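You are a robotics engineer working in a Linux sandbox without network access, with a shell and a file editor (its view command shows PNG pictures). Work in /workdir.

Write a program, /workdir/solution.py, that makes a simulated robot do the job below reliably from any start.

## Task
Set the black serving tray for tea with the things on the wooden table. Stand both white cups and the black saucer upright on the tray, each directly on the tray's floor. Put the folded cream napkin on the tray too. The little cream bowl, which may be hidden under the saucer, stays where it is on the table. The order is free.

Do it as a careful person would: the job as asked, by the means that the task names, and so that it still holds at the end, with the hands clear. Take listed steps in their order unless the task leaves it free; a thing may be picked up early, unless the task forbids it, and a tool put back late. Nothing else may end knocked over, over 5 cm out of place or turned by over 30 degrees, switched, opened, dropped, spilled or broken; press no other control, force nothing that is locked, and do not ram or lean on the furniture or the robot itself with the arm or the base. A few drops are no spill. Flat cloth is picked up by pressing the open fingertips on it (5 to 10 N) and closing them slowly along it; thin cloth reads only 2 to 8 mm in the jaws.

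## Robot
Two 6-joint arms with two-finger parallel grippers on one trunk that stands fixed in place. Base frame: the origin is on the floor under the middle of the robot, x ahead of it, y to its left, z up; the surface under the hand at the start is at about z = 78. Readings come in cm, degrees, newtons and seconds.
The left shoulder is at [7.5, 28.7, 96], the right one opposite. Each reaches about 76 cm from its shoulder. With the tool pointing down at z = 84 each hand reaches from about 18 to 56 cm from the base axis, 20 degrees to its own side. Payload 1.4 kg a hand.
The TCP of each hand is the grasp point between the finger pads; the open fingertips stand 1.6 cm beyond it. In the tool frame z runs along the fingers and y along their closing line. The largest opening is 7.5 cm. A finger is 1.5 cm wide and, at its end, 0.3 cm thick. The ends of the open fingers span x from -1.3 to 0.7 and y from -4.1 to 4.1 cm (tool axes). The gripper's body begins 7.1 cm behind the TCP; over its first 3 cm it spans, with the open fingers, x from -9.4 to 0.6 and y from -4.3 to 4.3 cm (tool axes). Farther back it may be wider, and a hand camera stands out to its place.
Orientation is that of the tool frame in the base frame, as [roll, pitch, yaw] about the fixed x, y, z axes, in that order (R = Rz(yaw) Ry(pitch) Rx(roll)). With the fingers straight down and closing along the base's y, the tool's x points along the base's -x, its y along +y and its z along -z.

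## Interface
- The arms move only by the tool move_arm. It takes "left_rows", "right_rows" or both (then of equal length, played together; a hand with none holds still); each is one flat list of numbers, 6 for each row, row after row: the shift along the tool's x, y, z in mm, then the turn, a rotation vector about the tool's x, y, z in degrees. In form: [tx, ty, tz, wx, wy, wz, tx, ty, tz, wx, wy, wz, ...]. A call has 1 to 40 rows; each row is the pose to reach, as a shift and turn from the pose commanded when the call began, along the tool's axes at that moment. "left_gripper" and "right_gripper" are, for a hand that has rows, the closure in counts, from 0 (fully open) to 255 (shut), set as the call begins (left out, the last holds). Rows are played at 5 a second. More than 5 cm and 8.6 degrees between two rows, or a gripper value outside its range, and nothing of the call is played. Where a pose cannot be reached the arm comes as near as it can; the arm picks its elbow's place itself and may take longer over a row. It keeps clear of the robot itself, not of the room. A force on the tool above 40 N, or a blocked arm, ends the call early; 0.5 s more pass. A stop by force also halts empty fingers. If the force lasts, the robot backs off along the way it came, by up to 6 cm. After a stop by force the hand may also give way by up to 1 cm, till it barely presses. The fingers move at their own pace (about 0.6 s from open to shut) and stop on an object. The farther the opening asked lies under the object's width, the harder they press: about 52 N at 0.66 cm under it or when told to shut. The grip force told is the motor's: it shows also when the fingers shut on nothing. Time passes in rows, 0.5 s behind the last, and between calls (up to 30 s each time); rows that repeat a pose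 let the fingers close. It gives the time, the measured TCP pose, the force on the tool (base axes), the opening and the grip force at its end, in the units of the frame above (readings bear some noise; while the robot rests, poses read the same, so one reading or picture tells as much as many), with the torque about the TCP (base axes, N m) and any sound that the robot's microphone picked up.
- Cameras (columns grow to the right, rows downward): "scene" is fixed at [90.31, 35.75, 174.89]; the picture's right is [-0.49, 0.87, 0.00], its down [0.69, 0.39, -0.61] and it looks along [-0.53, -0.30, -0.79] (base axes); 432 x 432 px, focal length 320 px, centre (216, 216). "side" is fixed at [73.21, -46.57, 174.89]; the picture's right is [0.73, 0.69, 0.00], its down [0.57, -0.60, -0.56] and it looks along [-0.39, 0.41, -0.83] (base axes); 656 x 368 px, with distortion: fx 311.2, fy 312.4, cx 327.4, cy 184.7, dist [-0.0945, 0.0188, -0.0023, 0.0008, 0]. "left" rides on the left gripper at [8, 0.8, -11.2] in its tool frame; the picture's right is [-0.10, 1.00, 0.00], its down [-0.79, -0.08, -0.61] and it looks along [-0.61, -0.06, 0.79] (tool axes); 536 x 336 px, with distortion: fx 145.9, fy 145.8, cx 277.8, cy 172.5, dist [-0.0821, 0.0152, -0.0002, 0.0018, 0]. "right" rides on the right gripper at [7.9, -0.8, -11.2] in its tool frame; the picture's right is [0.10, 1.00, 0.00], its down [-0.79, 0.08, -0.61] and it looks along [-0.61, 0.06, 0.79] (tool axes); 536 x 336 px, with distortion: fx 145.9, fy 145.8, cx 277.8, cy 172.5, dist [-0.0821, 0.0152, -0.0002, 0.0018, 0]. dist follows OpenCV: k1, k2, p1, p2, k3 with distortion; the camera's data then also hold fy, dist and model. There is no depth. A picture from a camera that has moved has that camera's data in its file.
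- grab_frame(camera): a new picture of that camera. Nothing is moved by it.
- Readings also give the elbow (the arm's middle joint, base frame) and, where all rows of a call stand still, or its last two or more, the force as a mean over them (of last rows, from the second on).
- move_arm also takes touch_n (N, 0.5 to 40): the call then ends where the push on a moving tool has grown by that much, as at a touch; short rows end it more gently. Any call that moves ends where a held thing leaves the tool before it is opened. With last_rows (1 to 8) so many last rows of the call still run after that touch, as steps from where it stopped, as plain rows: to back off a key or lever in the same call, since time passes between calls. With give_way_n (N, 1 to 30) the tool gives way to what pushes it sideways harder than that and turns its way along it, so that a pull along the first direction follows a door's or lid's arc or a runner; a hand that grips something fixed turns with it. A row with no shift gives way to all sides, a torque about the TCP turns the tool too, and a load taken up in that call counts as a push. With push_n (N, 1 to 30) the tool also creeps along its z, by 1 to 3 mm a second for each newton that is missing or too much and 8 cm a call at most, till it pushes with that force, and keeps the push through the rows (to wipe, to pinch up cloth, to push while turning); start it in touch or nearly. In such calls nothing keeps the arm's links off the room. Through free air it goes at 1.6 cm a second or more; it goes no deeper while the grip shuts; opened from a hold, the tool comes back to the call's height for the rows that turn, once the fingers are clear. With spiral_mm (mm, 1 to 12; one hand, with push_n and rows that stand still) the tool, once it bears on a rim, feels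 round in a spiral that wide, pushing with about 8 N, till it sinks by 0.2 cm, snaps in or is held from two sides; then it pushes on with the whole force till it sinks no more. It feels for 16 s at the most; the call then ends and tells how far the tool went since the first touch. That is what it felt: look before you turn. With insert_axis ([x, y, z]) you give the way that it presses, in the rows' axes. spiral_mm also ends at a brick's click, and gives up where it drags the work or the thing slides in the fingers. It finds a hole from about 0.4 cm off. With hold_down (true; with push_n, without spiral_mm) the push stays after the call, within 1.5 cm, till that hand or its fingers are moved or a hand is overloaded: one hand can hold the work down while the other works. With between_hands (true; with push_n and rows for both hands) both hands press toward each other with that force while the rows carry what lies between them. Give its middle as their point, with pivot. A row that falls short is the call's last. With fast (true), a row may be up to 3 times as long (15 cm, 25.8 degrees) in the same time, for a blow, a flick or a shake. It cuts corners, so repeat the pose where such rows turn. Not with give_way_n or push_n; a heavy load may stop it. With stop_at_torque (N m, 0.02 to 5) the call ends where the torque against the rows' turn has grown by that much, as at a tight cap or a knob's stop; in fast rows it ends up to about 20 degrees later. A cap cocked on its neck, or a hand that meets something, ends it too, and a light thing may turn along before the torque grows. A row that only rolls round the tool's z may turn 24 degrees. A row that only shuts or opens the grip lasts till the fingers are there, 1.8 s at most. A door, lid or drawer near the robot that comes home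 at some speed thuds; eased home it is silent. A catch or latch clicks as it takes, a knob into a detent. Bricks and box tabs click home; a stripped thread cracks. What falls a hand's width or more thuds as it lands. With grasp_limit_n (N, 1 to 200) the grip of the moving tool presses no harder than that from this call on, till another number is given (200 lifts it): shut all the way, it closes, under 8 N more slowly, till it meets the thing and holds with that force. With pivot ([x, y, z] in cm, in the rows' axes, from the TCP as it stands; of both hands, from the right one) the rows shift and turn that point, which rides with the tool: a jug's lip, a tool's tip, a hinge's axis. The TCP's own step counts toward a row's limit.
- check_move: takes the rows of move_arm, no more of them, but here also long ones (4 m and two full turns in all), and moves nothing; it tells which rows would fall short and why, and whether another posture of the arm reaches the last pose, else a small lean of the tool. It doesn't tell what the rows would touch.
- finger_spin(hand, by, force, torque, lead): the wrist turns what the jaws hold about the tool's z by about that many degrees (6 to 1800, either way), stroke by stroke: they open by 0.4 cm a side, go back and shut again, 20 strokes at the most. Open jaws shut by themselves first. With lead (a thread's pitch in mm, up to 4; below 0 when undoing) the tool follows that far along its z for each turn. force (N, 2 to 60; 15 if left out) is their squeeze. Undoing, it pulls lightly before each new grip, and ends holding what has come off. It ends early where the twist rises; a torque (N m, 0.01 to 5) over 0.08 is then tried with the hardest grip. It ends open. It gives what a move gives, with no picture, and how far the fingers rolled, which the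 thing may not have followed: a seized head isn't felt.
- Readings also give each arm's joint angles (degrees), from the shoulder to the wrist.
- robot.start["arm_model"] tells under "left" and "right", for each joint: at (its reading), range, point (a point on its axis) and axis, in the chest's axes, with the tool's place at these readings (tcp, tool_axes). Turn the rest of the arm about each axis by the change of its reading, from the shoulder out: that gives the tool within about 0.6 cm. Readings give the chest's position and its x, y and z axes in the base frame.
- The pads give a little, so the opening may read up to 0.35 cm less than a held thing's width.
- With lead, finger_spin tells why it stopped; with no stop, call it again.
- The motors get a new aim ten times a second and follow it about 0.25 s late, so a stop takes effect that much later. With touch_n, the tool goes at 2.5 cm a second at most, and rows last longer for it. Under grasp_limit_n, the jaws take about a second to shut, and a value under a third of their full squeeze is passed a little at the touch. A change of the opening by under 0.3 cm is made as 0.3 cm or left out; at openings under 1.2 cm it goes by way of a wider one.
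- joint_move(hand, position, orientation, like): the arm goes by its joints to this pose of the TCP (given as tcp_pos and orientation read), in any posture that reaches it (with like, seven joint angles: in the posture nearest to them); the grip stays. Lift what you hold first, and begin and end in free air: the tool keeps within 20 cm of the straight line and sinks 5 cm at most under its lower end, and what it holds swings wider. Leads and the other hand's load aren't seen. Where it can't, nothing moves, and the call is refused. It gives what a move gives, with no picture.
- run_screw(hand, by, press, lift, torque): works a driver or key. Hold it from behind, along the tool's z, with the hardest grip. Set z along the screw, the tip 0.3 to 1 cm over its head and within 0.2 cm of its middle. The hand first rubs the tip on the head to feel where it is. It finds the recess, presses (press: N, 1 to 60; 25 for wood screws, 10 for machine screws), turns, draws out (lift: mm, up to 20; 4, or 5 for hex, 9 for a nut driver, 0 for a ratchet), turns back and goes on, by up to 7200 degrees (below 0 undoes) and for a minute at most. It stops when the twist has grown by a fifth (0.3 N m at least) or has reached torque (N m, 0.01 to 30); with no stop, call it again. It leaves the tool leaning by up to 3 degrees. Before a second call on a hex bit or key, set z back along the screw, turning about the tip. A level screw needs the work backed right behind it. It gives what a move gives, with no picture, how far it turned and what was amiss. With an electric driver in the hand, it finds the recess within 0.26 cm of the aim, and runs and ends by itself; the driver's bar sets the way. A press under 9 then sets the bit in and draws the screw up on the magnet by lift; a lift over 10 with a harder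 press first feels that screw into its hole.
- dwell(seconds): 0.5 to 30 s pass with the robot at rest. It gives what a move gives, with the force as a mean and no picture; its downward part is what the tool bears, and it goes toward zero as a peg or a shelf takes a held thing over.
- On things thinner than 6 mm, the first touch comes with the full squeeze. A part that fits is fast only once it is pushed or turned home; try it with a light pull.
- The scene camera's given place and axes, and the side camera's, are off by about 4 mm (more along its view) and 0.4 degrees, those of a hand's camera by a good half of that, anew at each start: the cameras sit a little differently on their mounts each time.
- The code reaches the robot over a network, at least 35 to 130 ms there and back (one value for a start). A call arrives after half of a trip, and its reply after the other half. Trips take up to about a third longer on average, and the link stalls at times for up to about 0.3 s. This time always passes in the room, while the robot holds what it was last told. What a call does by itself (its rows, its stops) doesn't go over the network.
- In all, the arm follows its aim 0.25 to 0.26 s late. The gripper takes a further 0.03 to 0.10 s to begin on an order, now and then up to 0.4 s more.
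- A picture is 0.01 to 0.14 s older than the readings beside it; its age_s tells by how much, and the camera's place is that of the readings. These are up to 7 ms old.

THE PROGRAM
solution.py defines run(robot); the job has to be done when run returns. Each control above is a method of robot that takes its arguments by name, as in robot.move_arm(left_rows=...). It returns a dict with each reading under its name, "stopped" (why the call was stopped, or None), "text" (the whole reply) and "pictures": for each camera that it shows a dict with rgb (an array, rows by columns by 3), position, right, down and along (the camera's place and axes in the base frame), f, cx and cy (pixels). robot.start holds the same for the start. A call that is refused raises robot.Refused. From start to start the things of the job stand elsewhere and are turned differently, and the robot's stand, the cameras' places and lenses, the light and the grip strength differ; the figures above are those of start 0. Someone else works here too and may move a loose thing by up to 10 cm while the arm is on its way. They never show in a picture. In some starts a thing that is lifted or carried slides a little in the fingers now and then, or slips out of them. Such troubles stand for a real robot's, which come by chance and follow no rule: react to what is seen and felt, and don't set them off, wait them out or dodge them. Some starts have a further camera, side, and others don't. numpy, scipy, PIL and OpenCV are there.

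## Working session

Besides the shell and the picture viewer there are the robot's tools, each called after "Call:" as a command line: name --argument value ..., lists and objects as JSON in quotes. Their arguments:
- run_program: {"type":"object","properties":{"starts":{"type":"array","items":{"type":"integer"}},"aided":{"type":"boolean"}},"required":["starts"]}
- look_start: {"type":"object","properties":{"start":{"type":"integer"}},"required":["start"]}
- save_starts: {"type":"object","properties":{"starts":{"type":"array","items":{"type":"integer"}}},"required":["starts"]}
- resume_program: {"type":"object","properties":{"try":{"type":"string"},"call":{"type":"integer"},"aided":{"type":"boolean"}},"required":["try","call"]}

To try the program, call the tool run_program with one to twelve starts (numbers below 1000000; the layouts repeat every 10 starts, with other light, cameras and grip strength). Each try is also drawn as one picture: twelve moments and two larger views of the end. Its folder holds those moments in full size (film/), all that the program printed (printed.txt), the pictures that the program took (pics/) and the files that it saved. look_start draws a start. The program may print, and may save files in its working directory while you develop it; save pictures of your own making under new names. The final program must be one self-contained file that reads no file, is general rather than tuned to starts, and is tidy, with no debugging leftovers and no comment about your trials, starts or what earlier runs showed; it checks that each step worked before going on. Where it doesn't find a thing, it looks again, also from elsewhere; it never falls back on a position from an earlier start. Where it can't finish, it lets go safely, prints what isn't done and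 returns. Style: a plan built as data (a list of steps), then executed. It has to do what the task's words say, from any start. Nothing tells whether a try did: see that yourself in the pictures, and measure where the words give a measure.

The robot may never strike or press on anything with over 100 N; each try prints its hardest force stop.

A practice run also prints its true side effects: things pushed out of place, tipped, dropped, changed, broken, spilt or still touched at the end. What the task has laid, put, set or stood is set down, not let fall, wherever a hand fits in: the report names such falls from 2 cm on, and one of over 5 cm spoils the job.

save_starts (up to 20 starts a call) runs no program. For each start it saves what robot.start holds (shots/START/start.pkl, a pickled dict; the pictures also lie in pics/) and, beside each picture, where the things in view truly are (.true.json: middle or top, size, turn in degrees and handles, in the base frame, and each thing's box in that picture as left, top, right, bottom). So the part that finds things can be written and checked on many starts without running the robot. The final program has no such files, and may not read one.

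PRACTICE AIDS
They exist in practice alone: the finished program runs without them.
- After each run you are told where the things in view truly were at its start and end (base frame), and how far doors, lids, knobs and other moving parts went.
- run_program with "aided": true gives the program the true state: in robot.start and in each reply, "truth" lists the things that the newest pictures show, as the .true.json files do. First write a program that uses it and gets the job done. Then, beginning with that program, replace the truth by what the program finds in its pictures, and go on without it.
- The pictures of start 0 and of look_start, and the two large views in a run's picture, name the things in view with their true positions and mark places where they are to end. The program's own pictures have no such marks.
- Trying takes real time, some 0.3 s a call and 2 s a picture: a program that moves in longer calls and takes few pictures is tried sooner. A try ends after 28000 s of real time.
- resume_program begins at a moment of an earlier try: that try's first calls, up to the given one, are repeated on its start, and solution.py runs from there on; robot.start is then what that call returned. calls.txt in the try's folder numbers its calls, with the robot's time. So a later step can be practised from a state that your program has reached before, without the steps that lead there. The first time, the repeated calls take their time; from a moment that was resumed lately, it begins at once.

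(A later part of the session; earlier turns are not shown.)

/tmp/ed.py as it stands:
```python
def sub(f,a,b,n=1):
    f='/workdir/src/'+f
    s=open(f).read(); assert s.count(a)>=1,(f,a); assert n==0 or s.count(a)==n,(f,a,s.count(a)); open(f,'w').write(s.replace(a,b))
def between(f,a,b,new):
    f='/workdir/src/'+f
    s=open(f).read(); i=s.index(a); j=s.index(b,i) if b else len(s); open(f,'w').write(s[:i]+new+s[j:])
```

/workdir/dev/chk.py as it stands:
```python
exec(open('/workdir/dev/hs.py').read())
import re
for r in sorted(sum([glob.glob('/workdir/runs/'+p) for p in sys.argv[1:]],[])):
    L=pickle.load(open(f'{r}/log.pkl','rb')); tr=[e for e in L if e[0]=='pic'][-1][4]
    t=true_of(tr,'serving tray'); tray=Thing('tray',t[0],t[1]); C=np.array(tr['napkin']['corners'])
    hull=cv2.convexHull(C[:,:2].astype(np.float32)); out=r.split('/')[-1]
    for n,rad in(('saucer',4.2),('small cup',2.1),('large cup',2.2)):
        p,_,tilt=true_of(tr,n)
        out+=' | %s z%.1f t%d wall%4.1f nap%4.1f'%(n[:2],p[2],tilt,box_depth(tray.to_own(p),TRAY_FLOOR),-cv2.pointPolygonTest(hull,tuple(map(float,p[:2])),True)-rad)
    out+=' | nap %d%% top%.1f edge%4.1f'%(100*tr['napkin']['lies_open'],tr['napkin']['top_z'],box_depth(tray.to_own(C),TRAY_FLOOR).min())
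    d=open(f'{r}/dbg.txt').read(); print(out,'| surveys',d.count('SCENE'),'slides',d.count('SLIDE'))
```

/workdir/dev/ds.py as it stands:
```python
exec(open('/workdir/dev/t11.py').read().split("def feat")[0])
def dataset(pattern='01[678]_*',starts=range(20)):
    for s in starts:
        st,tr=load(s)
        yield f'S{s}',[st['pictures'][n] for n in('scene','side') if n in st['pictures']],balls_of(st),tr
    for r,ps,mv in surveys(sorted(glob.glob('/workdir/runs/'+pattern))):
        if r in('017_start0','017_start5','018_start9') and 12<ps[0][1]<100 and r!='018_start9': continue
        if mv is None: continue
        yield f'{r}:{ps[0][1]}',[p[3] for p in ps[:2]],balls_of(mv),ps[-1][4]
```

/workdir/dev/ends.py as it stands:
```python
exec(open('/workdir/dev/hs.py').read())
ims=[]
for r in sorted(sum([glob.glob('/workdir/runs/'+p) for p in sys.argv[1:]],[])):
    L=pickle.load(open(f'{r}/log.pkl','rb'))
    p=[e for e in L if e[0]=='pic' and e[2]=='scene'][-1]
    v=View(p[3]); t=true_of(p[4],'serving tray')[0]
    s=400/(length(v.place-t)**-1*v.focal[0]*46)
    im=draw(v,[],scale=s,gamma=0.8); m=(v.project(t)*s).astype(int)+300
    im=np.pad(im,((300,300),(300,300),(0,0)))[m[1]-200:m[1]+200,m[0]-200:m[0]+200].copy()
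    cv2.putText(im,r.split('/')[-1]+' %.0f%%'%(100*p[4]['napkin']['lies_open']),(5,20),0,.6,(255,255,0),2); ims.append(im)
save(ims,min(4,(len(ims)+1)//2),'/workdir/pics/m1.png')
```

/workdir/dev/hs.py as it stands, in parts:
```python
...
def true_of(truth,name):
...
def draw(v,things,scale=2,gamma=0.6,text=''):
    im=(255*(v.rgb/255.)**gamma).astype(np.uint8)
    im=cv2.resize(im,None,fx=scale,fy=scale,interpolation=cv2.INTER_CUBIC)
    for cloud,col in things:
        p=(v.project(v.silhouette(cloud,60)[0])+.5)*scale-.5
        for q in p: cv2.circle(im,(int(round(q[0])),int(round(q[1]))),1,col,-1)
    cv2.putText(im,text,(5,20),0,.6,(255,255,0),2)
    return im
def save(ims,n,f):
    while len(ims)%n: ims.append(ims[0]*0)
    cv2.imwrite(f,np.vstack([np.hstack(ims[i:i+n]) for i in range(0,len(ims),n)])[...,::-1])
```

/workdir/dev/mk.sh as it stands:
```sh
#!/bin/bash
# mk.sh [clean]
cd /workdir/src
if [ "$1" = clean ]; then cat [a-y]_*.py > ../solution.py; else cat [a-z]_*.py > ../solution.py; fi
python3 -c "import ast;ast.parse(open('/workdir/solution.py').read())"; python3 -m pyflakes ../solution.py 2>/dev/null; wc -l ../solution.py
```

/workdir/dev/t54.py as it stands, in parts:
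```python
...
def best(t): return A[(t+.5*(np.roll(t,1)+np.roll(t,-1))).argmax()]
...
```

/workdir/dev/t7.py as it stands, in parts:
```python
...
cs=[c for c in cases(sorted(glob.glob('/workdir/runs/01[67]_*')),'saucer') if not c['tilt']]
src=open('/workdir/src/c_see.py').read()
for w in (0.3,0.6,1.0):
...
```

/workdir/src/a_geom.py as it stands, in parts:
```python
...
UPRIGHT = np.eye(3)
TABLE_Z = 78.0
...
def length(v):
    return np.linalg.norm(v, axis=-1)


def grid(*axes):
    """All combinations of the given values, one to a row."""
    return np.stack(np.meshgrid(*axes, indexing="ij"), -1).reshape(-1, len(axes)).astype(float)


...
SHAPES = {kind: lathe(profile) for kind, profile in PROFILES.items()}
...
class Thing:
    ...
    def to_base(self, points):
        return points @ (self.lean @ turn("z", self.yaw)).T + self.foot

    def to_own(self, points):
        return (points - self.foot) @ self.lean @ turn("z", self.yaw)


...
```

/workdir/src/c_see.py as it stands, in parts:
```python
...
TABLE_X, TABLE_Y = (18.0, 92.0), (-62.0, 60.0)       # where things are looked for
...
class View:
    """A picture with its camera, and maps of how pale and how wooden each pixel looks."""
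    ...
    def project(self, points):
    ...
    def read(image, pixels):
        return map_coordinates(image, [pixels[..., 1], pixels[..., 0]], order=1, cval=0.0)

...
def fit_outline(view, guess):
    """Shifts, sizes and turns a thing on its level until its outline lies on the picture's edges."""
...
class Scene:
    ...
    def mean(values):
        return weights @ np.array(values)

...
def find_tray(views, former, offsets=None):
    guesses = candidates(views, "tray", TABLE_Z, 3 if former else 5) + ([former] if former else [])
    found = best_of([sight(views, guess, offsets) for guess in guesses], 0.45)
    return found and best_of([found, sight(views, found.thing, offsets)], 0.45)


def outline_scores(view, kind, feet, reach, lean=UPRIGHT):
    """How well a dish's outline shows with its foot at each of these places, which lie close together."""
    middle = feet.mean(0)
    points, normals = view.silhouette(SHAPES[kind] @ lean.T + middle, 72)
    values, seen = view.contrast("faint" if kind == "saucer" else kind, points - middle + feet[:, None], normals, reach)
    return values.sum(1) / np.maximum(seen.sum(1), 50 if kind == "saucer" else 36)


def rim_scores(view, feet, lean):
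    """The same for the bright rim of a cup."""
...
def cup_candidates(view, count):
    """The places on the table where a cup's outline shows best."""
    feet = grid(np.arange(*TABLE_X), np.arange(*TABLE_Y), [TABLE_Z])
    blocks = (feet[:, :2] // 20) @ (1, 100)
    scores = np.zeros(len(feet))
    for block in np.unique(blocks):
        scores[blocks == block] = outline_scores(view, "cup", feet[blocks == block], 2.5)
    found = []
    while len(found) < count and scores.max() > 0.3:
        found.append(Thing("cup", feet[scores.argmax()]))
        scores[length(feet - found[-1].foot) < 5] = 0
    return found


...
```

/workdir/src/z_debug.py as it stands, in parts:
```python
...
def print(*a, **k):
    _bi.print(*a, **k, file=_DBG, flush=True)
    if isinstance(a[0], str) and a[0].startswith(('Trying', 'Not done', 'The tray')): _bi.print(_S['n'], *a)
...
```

```bash
cd /workdir/dev; cat > t55.py <<'E'
exec(open('/workdir/dev/ds.py').read())
def cc(view,count,step,w,reach):
    feet = grid(np.arange(*TABLE_X,step), np.arange(*TABLE_Y,step), [TABLE_Z])
    blocks = (feet[:, :2] // 20) @ (1, 100)
    scores = np.zeros(len(feet))
    for block in np.unique(blocks):
        f=feet[blocks == block]
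        scores[blocks == block] = outline_scores(view, "cup", f, reach)+(w*rim_scores(view,f,UPRIGHT) if w else 0)
    found = []
    while len(found) < count:
        found.append((feet[scores.argmax()],scores.max()))
        scores[length(feet - found[-1][0]) < 5] = 0
    return found
ims=[]
for key in '038_start34:103 037_start205:111 038_start225:110 038_start222:97 038_start227:76 038_start20:3'.split():
  for name,pics,balls,tr in dataset(key.split(':')[0],[]):
    if name!=key: continue
    v=View(pics[0],balls)
    for a in((1,0,2.5),(1,.5,2.5),(.7,.5,2.5),(.7,1,2.5)):
        t0=time.time(); F=cc(v,6,*a)
        print(key,a,'%.1fs'%(time.time()-t0),['%.2f/%.0f'%(s,min(length((f-true_of(tr,n)[0])[:2]) for n in('large cup','small cup'))) for f,s in F])
    if key in('038_start20:3','038_start227:76'):
        t=find_tray([v],None); tt=Thing('tray',*true_of(tr,'serving tray')[:2])
        print(t.thing.foot,t.thing.yaw,t.quality,tt.foot,tt.yaw,fit_outline(v,tt).thing.foot,fit_outline(v,tt).quality)
        im=draw(v,[(t.thing.to_base(SHAPES['tray']),(255,0,0)),(tt.to_base(SHAPES['tray']),(0,255,0))],scale=3,gamma=.7)
        m=(v.project(tt.foot+(0,8,0))*3).astype(int); ims.append(im[m[1]-300:m[1]+300,m[0]-340:m[0]+340])
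save(ims,2,'/workdir/pics/m1.png')
E
export OMP_NUM_THREADS=1 OPENBLAS_NUM_THREADS=1; time python3 t55.py
```

```text
038_start34:103 (1, 0, 2.5) 0.1s ['0.70/1', '0.49/12', '0.44/42', '0.42/24', '0.41/8', '0.39/18']
038_start34:103 (1, 0.5, 2.5) 0.2s ['0.92/0', '0.54/1', '0.46/10', '0.44/42', '0.41/24', '0.39/10']
038_start34:103 (0.7, 0.5, 2.5) 0.3s ['1.01/0', '0.54/1', '0.46/43', '0.45/10', '0.43/11', '0.41/27']
038_start34:103 (0.7, 1, 2.5) 0.3s ['1.34/0', '0.75/1', '0.54/13', '0.49/10', '0.46/23', '0.46/9']
037_start205:111 (1, 0, 2.5) 0.1s ['0.77/0', '0.55/13', '0.54/40', '0.50/41', '0.48/0', '0.45/29']
037_start205:111 (1, 0.5, 2.5) 0.2s ['1.02/0', '0.64/0', '0.56/12', '0.51/41', '0.49/40', '0.45/29']
037_start205:111 (0.7, 0.5, 2.5) 0.3s ['0.93/0', '0.59/1', '0.55/12', '0.52/29', '0.51/42', '0.48/39']
037_start205:111 (0.7, 1, 2.5) 0.4s ['1.09/0', '0.66/1', '0.61/12', '0.59/29', '0.51/42', '0.49/38']
038_start225:110 (1, 0, 2.5) 0.1s ['0.57/1', '0.51/31', '0.51/12', '0.48/9', '0.41/17', '0.40/30']
038_start225:110 (1, 0.5, 2.5) 0.2s ['0.85/1', '0.60/1', '0.51/12', '0.45/9', '0.41/12', '0.40/30']
038_start225:110 (0.7, 0.5, 2.5) 0.4s ['0.84/0', '0.56/1', '0.47/9', '0.46/12', '0.46/31', '0.42/30']
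038_start225:110 (0.7, 1, 2.5) 0.4s ['1.14/0', '0.77/1', '0.50/8', '0.50/14', '0.49/9', '0.47/12']
038_start222:97 (1, 0, 2.5) 0.1s ['0.79/2', '0.46/2', '0.42/32', '0.40/9', '0.36/12', '0.36/20']
038_start222:97 (1, 0.5, 2.5) 0.2s ['1.11/1', '0.73/2', '0.41/12', '0.39/32', '0.37/8', '0.36/15']
038_start222:97 (0.7, 0.5, 2.5) 0.4s ['1.04/1', '0.74/2', '0.45/32', '0.41/9', '0.41/11', '0.39/20']
038_start222:97 (0.7, 1, 2.5) 0.3s ['1.31/1', '1.02/2', '0.48/11', '0.46/32', '0.45/20', '0.42/18']
038_start227:76 (1, 0, 2.5) 0.1s ['0.77/1', '0.63/2', '0.57/26', '0.47/20', '0.44/28', '0.41/20']
038_start227:76 (1, 0.5, 2.5) 0.2s ['0.87/1', '0.66/2', '0.49/25', '0.47/29', '0.46/20', '0.43/28']
038_start227:76 (0.7, 0.5, 2.5) 0.3s ['0.98/0', '0.66/2', '0.48/25', '0.48/29', '0.47/20', '0.43/5']
038_start227:76 (0.7, 1, 2.5) 0.3s ['1.20/0', '0.75/2', '0.63/29', '0.52/4', '0.48/20', '0.45/24']
[41.23 -5.09 78.  ] 84.86649404069013 0.70031846 [41.9 -5.4 78. ] -95.0 [41.22 -5.1  78.  ] 0.7004678
038_start20:3 (1, 0, 2.5) 0.1s ['0.82/1', '0.79/0', '0.49/20', '0.47/47', '0.45/41', '0.34/6']
038_start20:3 (1, 0.5, 2.5) 0.2s ['1.06/1', '0.92/1', '0.46/20', '0.40/4', '0.39/41', '0.37/47']
038_start20:3 (0.7, 0.5, 2.5) 0.3s ['1.00/0', '0.89/2', '0.56/21', '0.41/4', '0.40/40', '0.39/46']
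038_start20:3 (0.7, 1, 2.5) 0.3s ['1.24/0', '1.01/2', '0.67/22', '0.50/33', '0.47/32', '0.41/4']
[46.4   9.68 78.  ] 169.2608797225906 0.54640055 [44.5 11.  78. ] -11.0 [46.39  9.69 78.  ] 0.5464626
real	0m8.673s
user	0m8.440s
sys	0m0.145s
```

View /workdir/pics/m1.png

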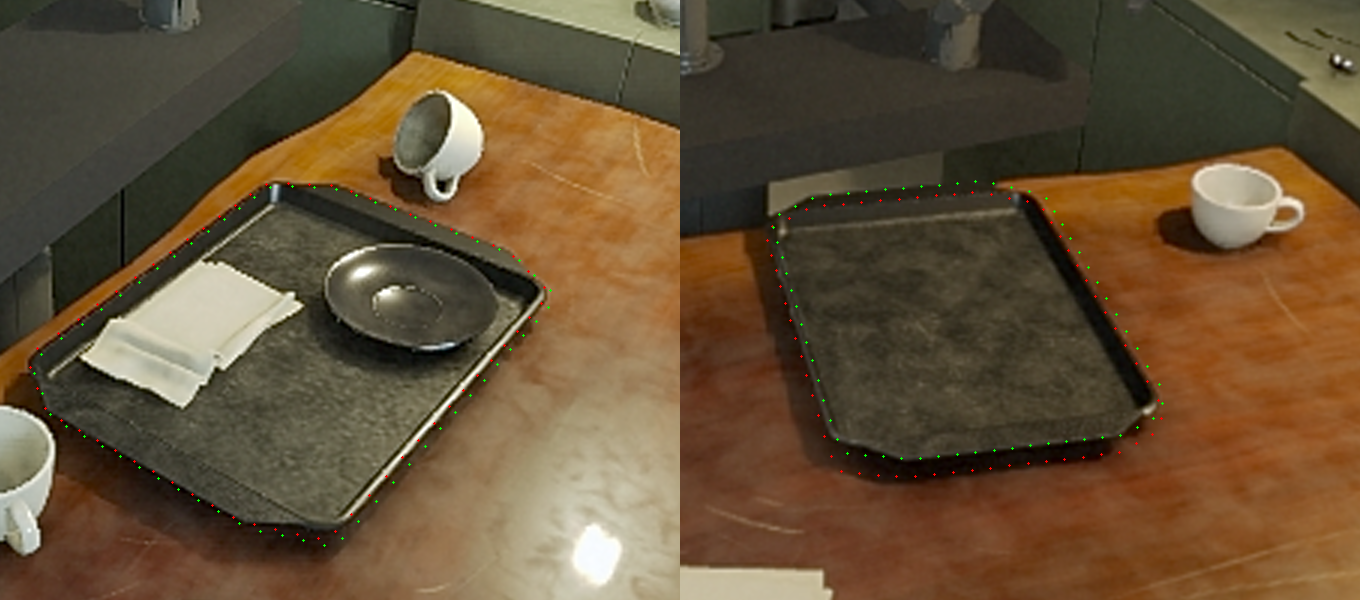

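```bash
cd /workdir; python3 - <<'E'
exec(open('/tmp/ed.py').read())
sub('c_see.py','''    """The places on the table where a cup's outline shows best."""
    feet = grid(np.arange(*TABLE_X), np.arange(*TABLE_Y), [TABLE_Z])
    blocks = (feet[:, :2] // 20) @ (1, 100)
    scores = np.zeros(len(feet))
    for block in np.unique(blocks):
        scores[blocks == block] = outline_scores(view, "cup", feet[blocks == block], 2.5)
''','''    """The places on the table where a cup's outline and rim show best."""
    feet = grid(np.arange(*TABLE_X, 0.7), np.arange(*TABLE_Y, 0.7), [TABLE_Z])
    blocks = (feet[:, :2] // 20) @ (1, 100)
    scores = np.zeros(len(feet))
    for block in np.unique(blocks):
        near = feet[blocks == block]
        scores[blocks == block] = outline_scores(view, "cup", near, 2.5) + 0.7 * rim_scores(view, near, UPRIGHT)
''')
E
cat dev/t45.py
```

```text
exec(open('/workdir/dev/ds.py').read())
import multiprocessing as mp
R=pickle.load(open('trays.pkl','rb'))
def job(d):
    v=View(d['pic'],d['balls']); t0=time.time()
    fs=[fit_outline(v,c) for c in candidates([v],'tray',TABLE_Z,5)]; t0=time.time()-t0
    i=int(np.argmax([f.quality*f.seen**.3 for f in fs])); b=fs[i]; e=d['tray'].to_own(b.thing.foot)
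    return e[0],e[1],b.quality,max([f.quality for f in fs if length(f.thing.foot-d['tray'].foot)>3 and f.seen>.4],default=0),i,t0,wrap(b.thing.yaw-d['tray'].yaw,180)
if __name__=='__main__':
    with mp.Pool(2) as p: E=np.array(p.map(job,R,4))
    four=np.array([d['name'].split(':')[0][-1]=='4' for d in R]); n=length(E[:,:2])
    print('L4',np.percentile(n[four],[50,90,100]).round(2),'rest',np.percentile(n[~four],[50,90,100]).round(2),[R[i]['name']+'/%d %.1f'%(R[i]['k'],n[i]) for i in np.argsort(-n)[:5]])
    print('q',np.percentile(E[:,2],[0,1,10,50]).round(2),'false',np.percentile(E[:,3],[50,90,99,100]).round(2),'margin',np.sort(E[:,2]-E[:,3])[:6],'which',np.bincount(E[:,4].astype(int)),'t',E[:,5].mean(),'yaw',np.percentile(abs(E[:,6]),[50,90,100]))
```

```bash
cd /workdir/dev; cat > t56.py <<'E'
exec(open('/workdir/dev/ds.py').read())
import multiprocessing as mp
def job(d):
    name,pics,balls,tr=d; out=[]
    for k,p in enumerate(pics):
        v=View(p,balls); tt=Thing('tray',*true_of(tr,'serving tray')[:2])
        cs=[true_of(tr,n)[0] for n in('large cup','small cup')]
        off=np.mean([fit_outline(v,Thing('cup',c)).thing.foot-c for c in cs],0)
        t=find_tray([v],None)
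        out.append((name,k,*(tt.to_own(t.thing.foot-off)[:2] if t else (99,99)),t.quality if t else 0))
    return out
if __name__=='__main__':
    D=list(dataset('none',list(range(20))+list(range(1000,1100))))+[d for p in('019','020','021','037','038') for d in dataset(p+'_*',[]) if int(d[0].split(':')[1])<5]
    with mp.Pool(2) as p: R=sum(p.map(job,D,2),[])
    for k in(0,1):
        r=[x for x in R if x[1]==k]; n=np.array([np.hypot(*x[2:4]) for x in r])
        print(k,len(r),np.percentile(n,[50,90,97,100]),[(r[i][0],np.round(r[i][2:],1).tolist()) for i in np.argsort(-n)[:8]])
E
export OMP_NUM_THREADS=1 OPENBLAS_NUM_THREADS=1; time python3 t56.py
```

```text
0 172 [0.2  0.47 0.62 2.25] [('020_start20:3', [2.2, -0.2, 0.5]), ('038_start20:3', [2.2, -0.2, 0.5]), ('S1070', [0.8, 0.3, 0.6]), ('037_start210:3', [0.6, 0.2, 0.6]), ('S1028', [0.6, -0.1, 0.7]), ('S1094', [-0.6, -0.1, 0.5]), ('S1014', [-0.6, 0.2, 0.6]), ('S1024', [-0.6, 0.1, 0.6])]
1 160 [0.18 0.42 0.73 0.89] [('S1020', [0.8, -0.3, 0.6]), ('S1038', [-0.0, -0.8, 0.7]), ('S1060', [0.6, -0.5, 0.6]), ('S1074', [-0.6, 0.5, 0.6]), ('S1010', [0.7, -0.4, 0.6]), ('S16', [-0.5, 0.5, 0.7]), ('S1047', [-0.0, 0.6, 0.6]), ('S1064', [-0.6, 0.1, 0.6])]
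real	2m25.216s
user	4m40.369s
sys	0m1.616s
```

```bash
cd /workdir; dev/mk.sh; cd dev; export OMP_NUM_THREADS=1 OPENBLAS_NUM_THREADS=1; time python3 t22.py '038_start34' '037_start205' '038_start225' | cut -c1-200
```

```text
1761 ../solution.py
20

real	1m38.448s
user	3m5.547s
sys	0m0.515s
```

Call:
run_program --starts '[34,227,224,1016,1031,1035,1069,1076,1077,1083,1008,1065]' --aided true

```text
start 34: the program ran to its end; ended at 304 s after 112 calls; force stops 0; side effects: none; picture: runs/039_start34/film.png
truly, at the start (base frame, cm): saucer middle [53.0, -35.0, 82.1], turned -90.0 degrees; tray top [40.4, 6.2, 78.3], turned 175.0 degrees; small cup middle [58.3, 33.3, 81.1], turned -147.0 degrees; large cup middle [32.7, -26.4, 81.4], turned -37.0 degrees; napkin middle [72.9, -28.9, 78.2], its own corners [[71.5, -17.8, 78.1], [72.8, -18.4, 78.4], [71.4, -18.3, 78.2], [73.6, -17.9, 78.2]], 27% lying open; serving tray middle [40.4, 6.2, 79.2], turned 175.0 degrees; tasting bowl middle [53.0, -35.0, 79.5], turned -90.0 degrees
truly, at the end (base frame, cm): saucer middle [32.6, 12.4, 79.4], turned -50.0 degrees; tray top [40.4, 6.2, 78.3], turned 175.0 degrees; small cup middle [51.0, 11.0, 81.4], turned -116.0 degrees; large cup middle [28.5, -1.7, 81.7], turned -42.0 degrees; napkin middle [40.8, 0.7, 79.0], its own corners [[33.3, -5.3, 78.4], [32.5, -4.1, 78.7], [32.8, -5.0, 78.5], [32.8, -3.7, 78.5]], 23% lying open; teaspoon middle [21.5, 66.5, 86.7], turned -4.0 degrees; teaspoon middle [22.0, 71.2, 86.7], turned 3.0 degrees; tasting bowl middle [53.0, -35.0, 79.5], turned -89.0 degrees; sugar bowl lid middle [54.5, 68.5, 93.6], turned -90.0 degrees; sugar bowl middle [54.5, 68.5, 89.2], turned -90.0 degrees
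90 Trying to stand the second cup on the tray: the hand does not see the cup where it was.
112 The tray is set.

start 227: the program ran to its end; ended at 289 s after 105 calls; force stops 0; side effects: none; picture: runs/039_start227/film.png
truly, at the start (base frame, cm): saucer middle [53.0, -40.0, 82.1], turned -90.0 degrees; tray top [41.9, -5.4, 78.3], turned -95.0 degrees; small cup middle [43.8, 27.2, 81.1], turned -82.0 degrees; large cup middle [34.2, -36.4, 81.4], turned -27.0 degrees; napkin middle [72.9, -33.9, 78.2], its own corners [[71.5, -22.7, 78.1], [72.8, -23.4, 78.4], [71.4, -23.3, 78.2], [73.6, -22.9, 78.2]], 27% lying open; serving tray middle [41.9, -5.4, 79.2], turned -95.0 degrees; tasting bowl middle [53.0, -40.0, 79.5], turned -90.0 degrees
truly, at the end (base frame, cm): saucer middle [47.8, 3.2, 79.4], turned -80.0 degrees; tray top [41.9, -5.4, 78.3], turned -95.0 degrees; small cup middle [34.7, 5.6, 81.4], turned -42.0 degrees; large cup middle [36.7, -4.6, 81.7], turned -27.0 degrees; napkin middle [39.6, -15.6, 78.6], its own corners [[30.1, -21.2, 78.4], [29.6, -19.0, 78.7], [30.3, -20.6, 78.5], [29.3, -19.3, 78.5]], 26% lying open; teaspoon middle [21.5, 61.5, 86.7], turned -4.0 degrees; teaspoon middle [22.0, 66.2, 86.7], turned 3.0 degrees; tasting bowl middle [53.0, -40.0, 79.5], turned -91.0 degrees; sugar bowl lid middle [54.5, 63.5, 93.6], turned -90.0 degrees; sugar bowl middle [54.5, 63.5, 89.2], turned -90.0 degrees
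68 Trying to stand the first cup on the tray: the cup's handle is in the way.
105 The tray is set.

start 224: the program ran to its end; ended at 280 s after 104 calls; force stops 0; side effects: none; picture: runs/039_start224/film.png
truly, at the start (base frame, cm): saucer middle [53.0, -35.0, 82.1], turned -90.0 degrees; tray top [40.4, 6.2, 78.3], turned 175.0 degrees; small cup middle [58.3, 33.3, 81.1], turned -147.0 degrees; large cup middle [32.7, -26.4, 81.4], turned -37.0 degrees; napkin middle [72.9, -28.9, 78.2], its own corners [[71.5, -17.8, 78.1], [72.8, -18.4, 78.4], [71.4, -18.3, 78.2], [73.6, -17.9, 78.2]], 27% lying open; serving tray middle [40.4, 6.2, 79.2], turned 175.0 degrees; tasting bowl middle [53.0, -35.0, 79.5], turned -90.0 degrees
truly, at the end (base frame, cm): saucer middle [33.2, 12.2, 79.4], turned -54.0 degrees; tray top [40.4, 6.2, 78.3], turned 175.0 degrees; small cup middle [51.2, 11.7, 81.4], turned -108.0 degrees; large cup middle [27.0, -0.7, 81.7], turned -43.0 degrees; napkin middle [41.3, 0.9, 78.8], its own corners [[32.7, -5.6, 78.4], [32.5, -4.5, 78.7], [32.9, -5.2, 78.5], [31.8, -3.7, 78.5]], 25% lying open; teaspoon middle [21.5, 66.5, 86.7], turned -4.0 degrees; teaspoon middle [22.0, 71.2, 86.7], turned 3.0 degrees; tasting bowl middle [53.0, -35.0, 79.5], turned -90.0 degrees; sugar bowl lid middle [54.5, 68.5, 93.6], turned -90.0 degrees; sugar bowl middle [54.5, 68.5, 89.2], turned -90.0 degrees
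104 The tray is set.

start 1016: the program ran to its end; ended at 280 s after 107 calls; force stops 0; side effects: none; picture: runs/039_start1016/film.png
truly, at the start (base frame, cm): saucer middle [53.0, -35.0, 82.1], turned -90.0 degrees; tray top [56.3, 3.6, 78.3], turned 176.0 degrees; small cup middle [38.8, 31.5, 81.1], turned -83.0 degrees; large cup middle [32.9, -28.6, 81.4], turned 158.0 degrees; napkin middle [72.9, -28.9, 78.2], its own corners [[71.5, -17.8, 78.1], [72.8, -18.4, 78.4], [71.4, -18.3, 78.2], [73.6, -17.9, 78.2]], 27% lying open; serving tray middle [56.3, 3.6, 79.2], turned 176.0 degrees; tasting bowl middle [53.0, -35.0, 79.5], turned -90.0 degrees
truly, at the end (base frame, cm): saucer middle [65.2, 7.5, 79.4], turned -100.0 degrees; tray top [56.3, 3.6, 78.3], turned 176.0 degrees; small cup middle [48.8, 9.9, 81.4], turned -59.0 degrees; large cup middle [61.2, -6.3, 81.7], turned -142.0 degrees; napkin middle [50.0, -2.4, 79.0], its own corners [[41.4, -8.0, 78.4], [40.8, -6.8, 78.7], [41.3, -7.8, 78.5], [40.1, -6.1, 78.5]], 23% lying open; teaspoon middle [21.5, 66.5, 86.7], turned -4.0 degrees; teaspoon middle [22.0, 71.2, 86.7], turned 3.0 degrees; tasting bowl middle [53.0, -35.0, 79.5], turned -90.0 degrees; sugar bowl lid middle [54.5, 68.5, 93.6], turned -90.0 degrees; sugar bowl middle [54.5, 68.5, 89.2], turned -90.0 degrees
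107 The tray is set.

start 1031: the program ran to its end; ended at 208 s after 86 calls; force stops 0; side effects: none; picture: runs/039_start1031/film.png
truly, at the start (base frame, cm): saucer middle [48.0, -40.0, 82.1], turned -90.0 degrees; tray top [37.9, -3.9, 78.3], turned -88.0 degrees; small cup middle [44.5, 30.2, 81.1], turned 136.0 degrees; large cup middle [28.0, -46.1, 81.4], turned 123.0 degrees; napkin middle [67.9, -33.9, 78.2], its own corners [[66.5, -22.7, 78.1], [67.8, -23.4, 78.4], [66.4, -23.3, 78.2], [68.6, -22.9, 78.2]], 27% lying open; serving tray middle [37.9, -3.9, 79.2], turned -88.0 degrees; tasting bowl middle [48.0, -40.0, 79.5], turned -90.0 degrees
truly, at the end (base frame, cm): saucer middle [31.0, 4.6, 79.4], turned -42.0 degrees; tray top [37.9, -3.9, 78.3], turned -88.0 degrees; small cup middle [43.7, 7.9, 81.4], turned 127.0 degrees; large cup middle [30.2, -12.5, 81.7], turned 120.0 degrees; napkin middle [43.2, -9.9, 78.9], its own corners [[36.2, -2.1, 78.4], [38.1, -1.6, 78.8], [36.6, -2.6, 78.6], [37.9, -1.3, 78.5]], 23% lying open; teaspoon middle [16.5, 61.5, 86.7], turned -4.0 degrees; teaspoon middle [17.0, 66.2, 86.7], turned 3.0 degrees; tasting bowl middle [48.0, -40.0, 79.5], turned -90.0 degrees; sugar bowl lid middle [49.5, 63.5, 93.6], turned -90.0 degrees; sugar bowl middle [49.5, 63.5, 89.2], turned -90.0 degrees; tea box middle [17.0, 79.0, 125.9], turned -1.0 degrees
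86 The tray is set.

start 1035: the program ran to its end; ended at 261 s after 100 calls; force stops 0; side effects: none; picture: runs/039_start1035/film.png
truly, at the start (base frame, cm): saucer middle [53.0, -40.0, 82.1], turned -90.0 degrees; tray top [52.8, -5.1, 78.3], turned -174.0 degrees; small cup middle [52.3, 26.6, 81.1], turned 104.0 degrees; large cup middle [33.0, -31.4, 81.4], turned -108.0 degrees; napkin middle [72.9, -33.9, 78.2], its own corners [[71.5, -22.8, 78.1], [72.8, -23.4, 78.4], [71.4, -23.3, 78.2], [73.6, -22.9, 78.2]], 27% lying open; serving tray middle [52.8, -5.1, 79.2], turned -174.0 degrees; tasting bowl middle [53.0, -40.0, 79.5], turned -90.0 degrees
truly, at the end (base frame, cm): saucer middle [61.8, -9.3, 79.4], turned -41.0 degrees; tray top [52.8, -5.1, 78.3], turned -174.0 degrees; small cup middle [63.0, 4.8, 81.4], turned 44.0 degrees; large cup middle [44.9, -14.8, 81.7], turned -111.0 degrees; napkin middle [44.4, -0.4, 78.7], its own corners [[36.2, -7.8, 78.4], [35.5, -5.9, 78.8], [36.1, -6.8, 78.6], [35.4, -6.1, 78.5]], 26% lying open; teaspoon middle [21.5, 61.5, 86.7], turned -4.0 degrees; teaspoon middle [22.0, 66.2, 86.7], turned 3.0 degrees; tasting bowl middle [53.0, -40.0, 79.5], turned -89.0 degrees; sugar bowl lid middle [54.5, 63.5, 93.6], turned -90.0 degrees; sugar bowl middle [54.5, 63.5, 89.2], turned -90.0 degrees
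100 The tray is set.

start 1069: the program ran to its end; ended at 275 s after 105 calls; force stops 0; side effects: none; picture: runs/039_start1069/film.png
truly, at the start (base frame, cm): saucer middle [53.0, -35.0, 82.1], turned -90.0 degrees; tray top [44.6, 0.8, 78.3], turned -82.0 degrees; small cup middle [39.5, 41.7, 81.1], turned 90.0 degrees; large cup middle [27.2, -41.5, 81.4], turned 138.0 degrees; napkin middle [72.9, -28.9, 78.2], its own corners [[71.5, -17.8, 78.1], [72.8, -18.4, 78.4], [71.4, -18.3, 78.2], [73.6, -17.9, 78.2]], 27% lying open; serving tray middle [44.6, 0.8, 79.2], turned -82.0 degrees; tasting bowl middle [53.0, -35.0, 79.5], turned -90.0 degrees
truly, at the end (base frame, cm): saucer middle [48.5, 7.6, 79.4], turned -54.0 degrees; tray top [44.6, 0.8, 78.3], turned -82.0 degrees; small cup middle [34.5, 12.9, 81.4], turned 102.0 degrees; large cup middle [35.8, 0.0, 81.7], turned -115.0 degrees; napkin middle [42.8, -8.7, 78.8], its own corners [[34.7, -16.1, 78.4], [34.4, -14.6, 78.8], [34.8, -15.2, 78.5], [33.8, -14.4, 78.5]], 24% lying open; teaspoon middle [21.5, 66.5, 86.7], turned -4.0 degrees; teaspoon middle [22.0, 71.2, 86.7], turned 3.0 degrees; tasting bowl middle [52.5, -34.6, 79.5], turned -93.0 degrees; sugar bowl lid middle [54.5, 68.5, 93.6], turned -90.0 degrees; sugar bowl middle [54.5, 68.5, 89.2], turned -90.0 degrees
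7 Trying to stand the saucer on the tray: the hand does not see the saucer where it was.
105 The tray is set.

start 1076: the program ran to its end; ended at 336 s after 125 calls; force stops 0; side effects: none; picture: runs/039_start1076/film.png
truly, at the start (base frame, cm): saucer middle [53.0, -35.0, 82.1], turned -90.0 degrees; tray top [56.3, 3.6, 78.3], turned 176.0 degrees; small cup middle [38.8, 31.5, 81.1], turned -83.0 degrees; large cup middle [32.9, -28.6, 81.4], turned 158.0 degrees; napkin middle [72.9, -28.9, 78.2], its own corners [[71.5, -17.8, 78.1], [72.8, -18.4, 78.4], [71.4, -18.3, 78.2], [73.6, -17.9, 78.2]], 27% lying open; serving tray middle [56.3, 3.6, 79.2], turned 176.0 degrees; tasting bowl middle [53.0, -35.0, 79.5], turned -90.0 degrees
truly, at the end (base frame, cm): saucer middle [64.4, 8.2, 79.4], turned -109.0 degrees; tray top [56.3, 3.6, 78.3], turned 176.0 degrees; small cup middle [48.4, 9.8, 81.4], turned -67.0 degrees; large cup middle [63.7, -6.0, 81.7], turned -98.0 degrees; napkin middle [51.7, -2.8, 78.7], its own corners [[41.4, -6.7, 78.4], [42.8, -7.2, 78.6], [43.0, -7.8, 78.4], [41.2, -5.0, 78.5]], 26% lying open; teaspoon middle [21.5, 66.5, 86.7], turned -4.0 degrees; teaspoon middle [22.0, 71.2, 86.7], turned 3.0 degrees; tasting bowl middle [53.0, -35.0, 79.5], turned -91.0 degrees; sugar bowl lid middle [54.5, 68.5, 93.6], turned -90.0 degrees; sugar bowl middle [54.5, 68.5, 89.2], turned -90.0 degrees
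125 The tray is set.

start 1077: the program ran to its end; ended at 273 s after 99 calls; force stops 0; side effects: none; picture: runs/039_start1077/film.png
truly, at the start (base frame, cm): saucer middle [53.0, -40.0, 82.1], turned -90.0 degrees; tray top [41.9, -5.4, 78.3], turned -95.0 degrees; small cup middle [43.8, 27.2, 81.1], turned -82.0 degrees; large cup middle [34.2, -36.4, 81.4], turned -27.0 degrees; napkin middle [72.9, -33.9, 78.2], its own corners [[71.5, -22.8, 78.1], [72.8, -23.4, 78.4], [71.4, -23.3, 78.2], [73.6, -22.9, 78.2]], 27% lying open; serving tray middle [41.9, -5.4, 79.2], turned -95.0 degrees; tasting bowl middle [53.0, -40.0, 79.5], turned -90.0 degrees
truly, at the end (base frame, cm): saucer middle [47.8, 0.7, 79.4], turned -77.0 degrees; tray top [41.9, -5.4, 78.3], turned -95.0 degrees; small cup middle [35.3, 4.9, 81.4], turned -95.0 degrees; large cup middle [36.2, -6.4, 81.7], turned -29.0 degrees; napkin middle [40.4, -17.0, 78.6], its own corners [[30.9, -22.4, 79.2], [30.7, -21.1, 78.8], [31.2, -22.0, 79.0], [30.2, -20.7, 78.6]], 26% lying open; teaspoon middle [21.5, 61.5, 86.7], turned -4.0 degrees; teaspoon middle [22.0, 66.2, 86.7], turned 3.0 degrees; tasting bowl middle [53.0, -40.0, 79.5], turned -90.0 degrees; sugar bowl lid middle [54.5, 63.5, 93.6], turned -90.0 degrees; sugar bowl middle [54.5, 63.5, 89.2], turned -90.0 degrees; tea box middle [22.0, 79.0, 125.9], turned -1.0 degrees
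99 The tray is set.

start 1083: the program ran to its end; ended at 308 s after 108 calls; force stops 0; side effects: none; picture: runs/039_start1083/film.png
truly, at the start (base frame, cm): saucer middle [53.0, -40.0, 82.1], turned -90.0 degrees; tray top [50.5, -3.7, 78.3], turned 1.0 degrees; small cup middle [43.0, 26.1, 81.1], turned -143.0 degrees; large cup middle [28.3, -32.3, 81.4], turned 7.0 degrees; napkin middle [72.9, -33.9, 78.2], its own corners [[71.5, -22.8, 78.1], [72.8, -23.4, 78.4], [71.4, -23.3, 78.2], [73.6, -22.9, 78.2]], 27% lying open; serving tray middle [50.5, -3.7, 79.2], turned 1.0 degrees; tasting bowl middle [53.0, -40.0, 79.5], turned -90.0 degrees
truly, at the end (base frame, cm): saucer middle [58.9, -9.0, 79.4], turned -74.0 degrees; tray top [50.5, -3.7, 78.3], turned 1.0 degrees; small cup middle [59.4, 5.2, 81.4], turned 137.0 degrees; large cup middle [41.7, -10.4, 81.7], turned 52.0 degrees; napkin middle [44.5, 1.7, 78.8], its own corners [[36.8, -5.4, 78.4], [35.6, -3.2, 78.8], [36.4, -4.5, 78.6], [36.1, -3.7, 78.5]], 25% lying open; teaspoon middle [21.5, 61.5, 86.7], turned -4.0 degrees; teaspoon middle [22.0, 66.2, 86.7], turned 3.0 degrees; tasting bowl middle [53.0, -40.1, 79.5], turned -88.0 degrees; sugar bowl lid middle [54.5, 63.5, 93.6], turned -90.0 degrees; sugar bowl middle [54.5, 63.5, 89.2], turned -90.0 degrees
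70 Trying to stand the first cup on the tray: the hand does not see the cup where it was.
108 The tray is set.

start 1008: the program ran to its end; ended at 331 s after 116 calls; force stops 0; side effects: none; picture: runs/039_start1008/film.png
truly, at the start (base frame, cm): saucer middle [53.0, -40.0, 82.1], turned -90.0 degrees; tray top [58.2, -3.8, 78.3], turned -9.0 degrees; small cup middle [43.3, 36.6, 81.1], turned -170.0 degrees; large cup middle [36.5, -38.0, 81.4], turned 60.0 degrees; napkin middle [72.9, -33.9, 78.2], its own corners [[71.5, -22.8, 78.1], [72.8, -23.4, 78.4], [71.4, -23.3, 78.2], [73.6, -22.9, 78.2]], 27% lying open; serving tray middle [58.2, -3.8, 79.2], turned -9.0 degrees; tasting bowl middle [53.0, -40.0, 79.5], turned -90.0 degrees
truly, at the end (base frame, cm): saucer middle [66.4, -0.6, 79.4], turned -18.0 degrees; tray top [58.2, -3.8, 78.3], turned -9.0 degrees; small cup middle [48.3, 4.2, 81.4], turned -159.0 degrees; large cup middle [67.1, -12.9, 81.7], turned 58.0 degrees; napkin middle [51.0, -9.4, 78.7], its own corners [[41.5, -14.4, 78.4], [41.1, -12.3, 78.9], [41.4, -13.5, 78.7], [40.8, -12.6, 78.5]], 25% lying open; teaspoon middle [21.5, 61.5, 86.7], turned -4.0 degrees; teaspoon middle [22.0, 66.2, 86.7], turned 3.0 degrees; tasting bowl middle [53.0, -40.0, 79.5], turned -89.0 degrees; sugar bowl lid middle [54.5, 63.5, 93.6], turned -90.0 degrees; sugar bowl middle [54.5, 63.5, 89.2], turned -90.0 degrees; tea box middle [22.0, 79.0, 125.9], turned -1.0 degrees
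96 Trying to stand the second cup on the tray: the cup's handle is in the way.
116 The tray is set.

start 1065: the program ran to its end; ended at 288 s after 106 calls; force stops 0; side effects: none; picture: runs/039_start1065/film.png
truly, at the start (base frame, cm): saucer middle [53.0, -40.0, 82.1], turned -90.0 degrees; tray top [52.8, -5.1, 78.3], turned -174.0 degrees; small cup middle [52.3, 26.6, 81.1], turned 104.0 degrees; large cup middle [33.0, -31.4, 81.4], turned -108.0 degrees; napkin middle [72.9, -33.9, 78.2], its own corners [[71.5, -22.8, 78.1], [72.8, -23.4, 78.4], [71.4, -23.3, 78.2], [73.6, -22.9, 78.2]], 27% lying open; serving tray middle [52.8, -5.1, 79.2], turned -174.0 degrees; tasting bowl middle [53.0, -40.0, 79.5], turned -90.0 degrees
truly, at the end (base frame, cm): saucer middle [61.2, -9.2, 79.4], turned -42.0 degrees; tray top [52.8, -5.1, 78.3], turned -174.0 degrees; small cup middle [63.1, 4.7, 81.4], turned 40.0 degrees; large cup middle [45.1, -13.0, 81.7], turned -116.0 degrees; napkin middle [46.2, 2.2, 78.8], its own corners [[37.9, -4.7, 78.4], [37.6, -3.2, 78.7], [37.9, -3.8, 78.6], [36.9, -3.0, 78.6]], 24% lying open; teaspoon middle [21.5, 61.5, 86.7], turned -4.0 degrees; teaspoon middle [22.0, 66.2, 86.7], turned 3.0 degrees; sugar bowl lid middle [54.5, 63.5, 93.6], turned -90.0 degrees; tasting bowl middle [53.0, -40.0, 79.5], turned -90.0 degrees; sugar bowl middle [54.5, 63.5, 89.2], turned -90.0 degrees; tea box middle [22.0, 79.0, 125.9], turned -1.0 degrees
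85 Trying to stand the second cup on the tray: the cup's handle is in the way.
106 The tray is set.
```

```bash
cd /workdir/dev; export OMP_NUM_THREADS=1 OPENBLAS_NUM_THREADS=1; python3 chk.py '039_*'; cd ..; for s in 34 1069 1083 ; do echo == $s; grep -B6 -A3 "Trying" runs/039_start$s/dbg.txt | cut -c1-300; done; python3 dev/ends.py '039_*'
```

```text
039_start1008 | sa z78.3 t0 wall 8.9 nap 3.7 | sm z78.3 t0 wall 6.3 nap 6.5 | la z78.3 t0 wall 4.5 nap 4.2 | nap 25% top80.4 edge 0.2 | surveys 8 slides 2
039_start1016 | sa z78.3 t0 wall 8.2 nap 4.2 | sm z78.3 t0 wall 6.4 nap 6.1 | la z78.3 t0 wall 4.7 nap 3.1 | nap 23% top81.9 edge 0.7 | surveys 7 slides 2
039_start1031 | sa z78.3 t0 wall 6.7 nap 4.3 | sm z78.3 t0 wall 6.3 nap 5.2 | la z78.3 t0 wall 5.9 nap 4.9 | nap 23% top82.0 edge 2.2 | surveys 5 slides 0
039_start1035 | sa z78.3 t0 wall 8.2 nap 5.0 | sm z78.3 t0 wall 5.4 nap 6.5 | la z78.3 t0 wall 5.7 nap 5.4 | nap 26% top80.0 edge-0.9 | surveys 6 slides 1
039_start1065 | sa z78.3 t0 wall 8.3 nap 6.2 | sm z78.3 t0 wall 5.4 nap 5.0 | la z78.3 t0 wall 7.4 nap 6.5 | nap 24% top80.7 edge 0.0 | surveys 7 slides 1
039_start1069 | sa z78.3 t0 wall 8.5 nap 6.0 | sm z78.3 t0 wall 4.8 nap14.0 | la z78.3 t0 wall 5.2 nap 3.4 | nap 24% top80.5 edge 0.5 | surveys 7 slides 1
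039_start1076 | sa z78.3 t0 wall 8.1 nap 3.8 | sm z78.3 t0 wall 6.5 nap 5.4 | la z78.3 t0 wall 5.6 nap 1.7 | nap 26% top81.2 edge 1.5 | surveys 8 slides 3
039_start1077 | sa z78.3 t0 wall 8.0 nap 8.6 | sm z78.3 t0 wall 5.8 nap15.6 | la z78.3 t0 wall 6.5 nap 3.5 | nap 26% top79.8 edge-1.1 | surveys 6 slides 1
039_start1083 | sa z78.3 t0 wall 7.9 nap 4.2 | sm z78.3 t0 wall 5.5 nap 5.0 | la z78.3 t0 wall 5.7 nap 4.5 | nap 25% top80.7 edge 0.9 | surveys 7 slides 1
039_start224 | sa z78.3 t0 wall 8.0 nap 2.3 | sm z78.3 t0 wall 5.6 nap 4.9 | la z78.3 t0 wall 3.0 nap 3.8 | nap 25% top81.7 edge 0.9 | surveys 6 slides 1
039_start227 | sa z78.3 t0 wall 7.7 nap 9.7 | sm z78.3 t0 wall 4.1 nap14.5 | la z78.3 t0 wall 6.8 nap 4.0 | nap 26% top80.1 edge 0.0 | surveys 7 slides 1
039_start34 | sa z78.3 t0 wall 7.8 nap 2.6 | sm z78.3 t0 wall 6.2 nap 5.4 | la z78.3 t0 wall 4.6 nap 2.4 | nap 23% top81.4 edge 1.5 | surveys 7 slides 1
== 34
87 r swing<travel t248 [ 30.2 -21.2  91.8] el116 Fz 2.2 w 4.41 
    88 PLUMB [ 3.4 -4. ]
    88 DISH [ 30.2 -27.3  79.2] e[-1.4 -1.7  1.2] y2 [-4.3  3.8] q0.70 s0.94
89 r move<pick_dish t249 [ 29.7 -22.4  88.9] el119 Fz 1.2 w 4.41  [large cup [ 27.9 -20.4  78.  -34.    0. ]]
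90 pic  [large cup [ 27.5 -19.9  78.  -34.    0. ]]
    90 DISH [ 31.7 -29.2  79.5] e[ 4.2 -9.2  1.5] y-1 [-6.3  2.9] q0.14 s0.83
Trying to stand the second cup on the tray: the hand does not see the cup where it was.
91 r move<rise t251 [ 29.8 -22.4  92.4] el114 Fz -1.6 w 4.41 
92 r swing<travel t256 [ 19.4 -45.9  97.9] el115 Fz -1.2 w 4.41 
93 | SCENE | tray[40.2  6.2 78. ] e[-0.2  0.   0. ] y0 | saucer[32.7 12.9 78.3] e[0.1 0.5 0. ] | napkin[44.1 -0.5 78.3] e[ 3.6 -0.7] h[12.5  7.1] y356 | bowl[ 53.  -34.9  78. ] e[-0.   0.1  0. ] | cup[51.6 12.7 78.3] e[-0.   0.5  0. ] y1 | cup[ 27.4 -19.6  78. ] e[-0.1  0.4  0. ] y-1
== 1069
    TRANSFER right tilt 57 [-6.8  0.   1.8] 48.0 60.0
4 r swing<travel t17 [ 45.4 -43.2  91.7] el86 Fz 0.2 w 3.5 
    5 PLUMB None
    5 DISH [ 53.2 -34.1  81.3] e[0.2 0.9 0.3] [ 4.5 -2.2] q0.62 s0.94
6 r move<pick_dish t19 [ 46.  -42.2  84.5] el92 Fz 2.2 w 3.5 
    7 DISH [ 54.4 -35.3  81.2] e[ 1.4 -0.3  0.2] [ 4.2 -2.5] q0.38 s0.86
Trying to stand the saucer on the tray: the hand does not see the saucer where it was.
8 r move<rise t21 [ 45.9 -42.2  92.1] el87 Fz -1.0 w 3.5 
9 r swing<travel t25 [ 19.5 -46.3  97.9] el114 Fz 1.0 w 3.5 
10 | SCENE | tray[43.6  0.6 78. ] e[-1.  -0.2  0. ] y1 | saucer[ 52.5 -35.3  81. ] e[-0.5 -0.3  0. ] | napkin[ 72.4 -29.1  78. ] e[-0.6 -0. ] h[10.1  5.5] y67 | bowl[ 52.5 -35.3  78. ] e[-0.5 -0.3  0. ] | cup[ 27.3 -42.8  78. ] e[-0.9 -0.4  0. ] y2 | cup[38.3 40.4 78. ] e[-1.2  0.1  0. ] y65
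== 1083
66 l swing<travel t207 [45.5 21.8 92.1] el113 Fz 1.8 w 4.39 
67 l move<travel t208 [45.4 22.2 90.7] el116 Fz 0.9 w 4.39 
    68 PLUMB [0.6 1.5]
    68 DISH [44.9 27.  77.5] e[ 0.8  0.1 -0.5] y-2 [ 0.4 -0.3] q0.60 s1.00
69 l move<pick_dish t210 [45.5 23.  87.4] el121 Fz 2.4 w 4.39  [small cup [  38.6   24.3   78.  -144.     0. ]]
    70 DISH [44.8 28.7 79.1] e[6.2 4.4 1.1] y-1 [-1.6 -0.3] q0.16 s0.93
Trying to stand the first cup on the tray: the hand does not see the cup where it was.
71 l move<rise t212 [46.  23.1 92.6] el114 Fz -1.5 w 4.39 
72 l swing<travel t216 [19.6 46.1 98. ] el114 Fz 2.7 w 4.39 
73 | SCENE | tray[51.1 -4.  78. ] e[ 0.6 -0.3  0. ] y1 | saucer[59.3 -9.  78.3] e[0.4 0.  0. ] | napkin[45.   1.2 78.3] e[ 0.5 -0.2] h[9.1 5.4] y7 | bowl[ 53.8 -40.2  78. ] e[ 0.8 -0.1  0. ] | cup[ 28.  -32.6  78. ] e[ 1.  -0.2  0. ] y-2 | cup[39.3 23.8 78. ] e[ 0.7 -0.5  0. ] y-1
```

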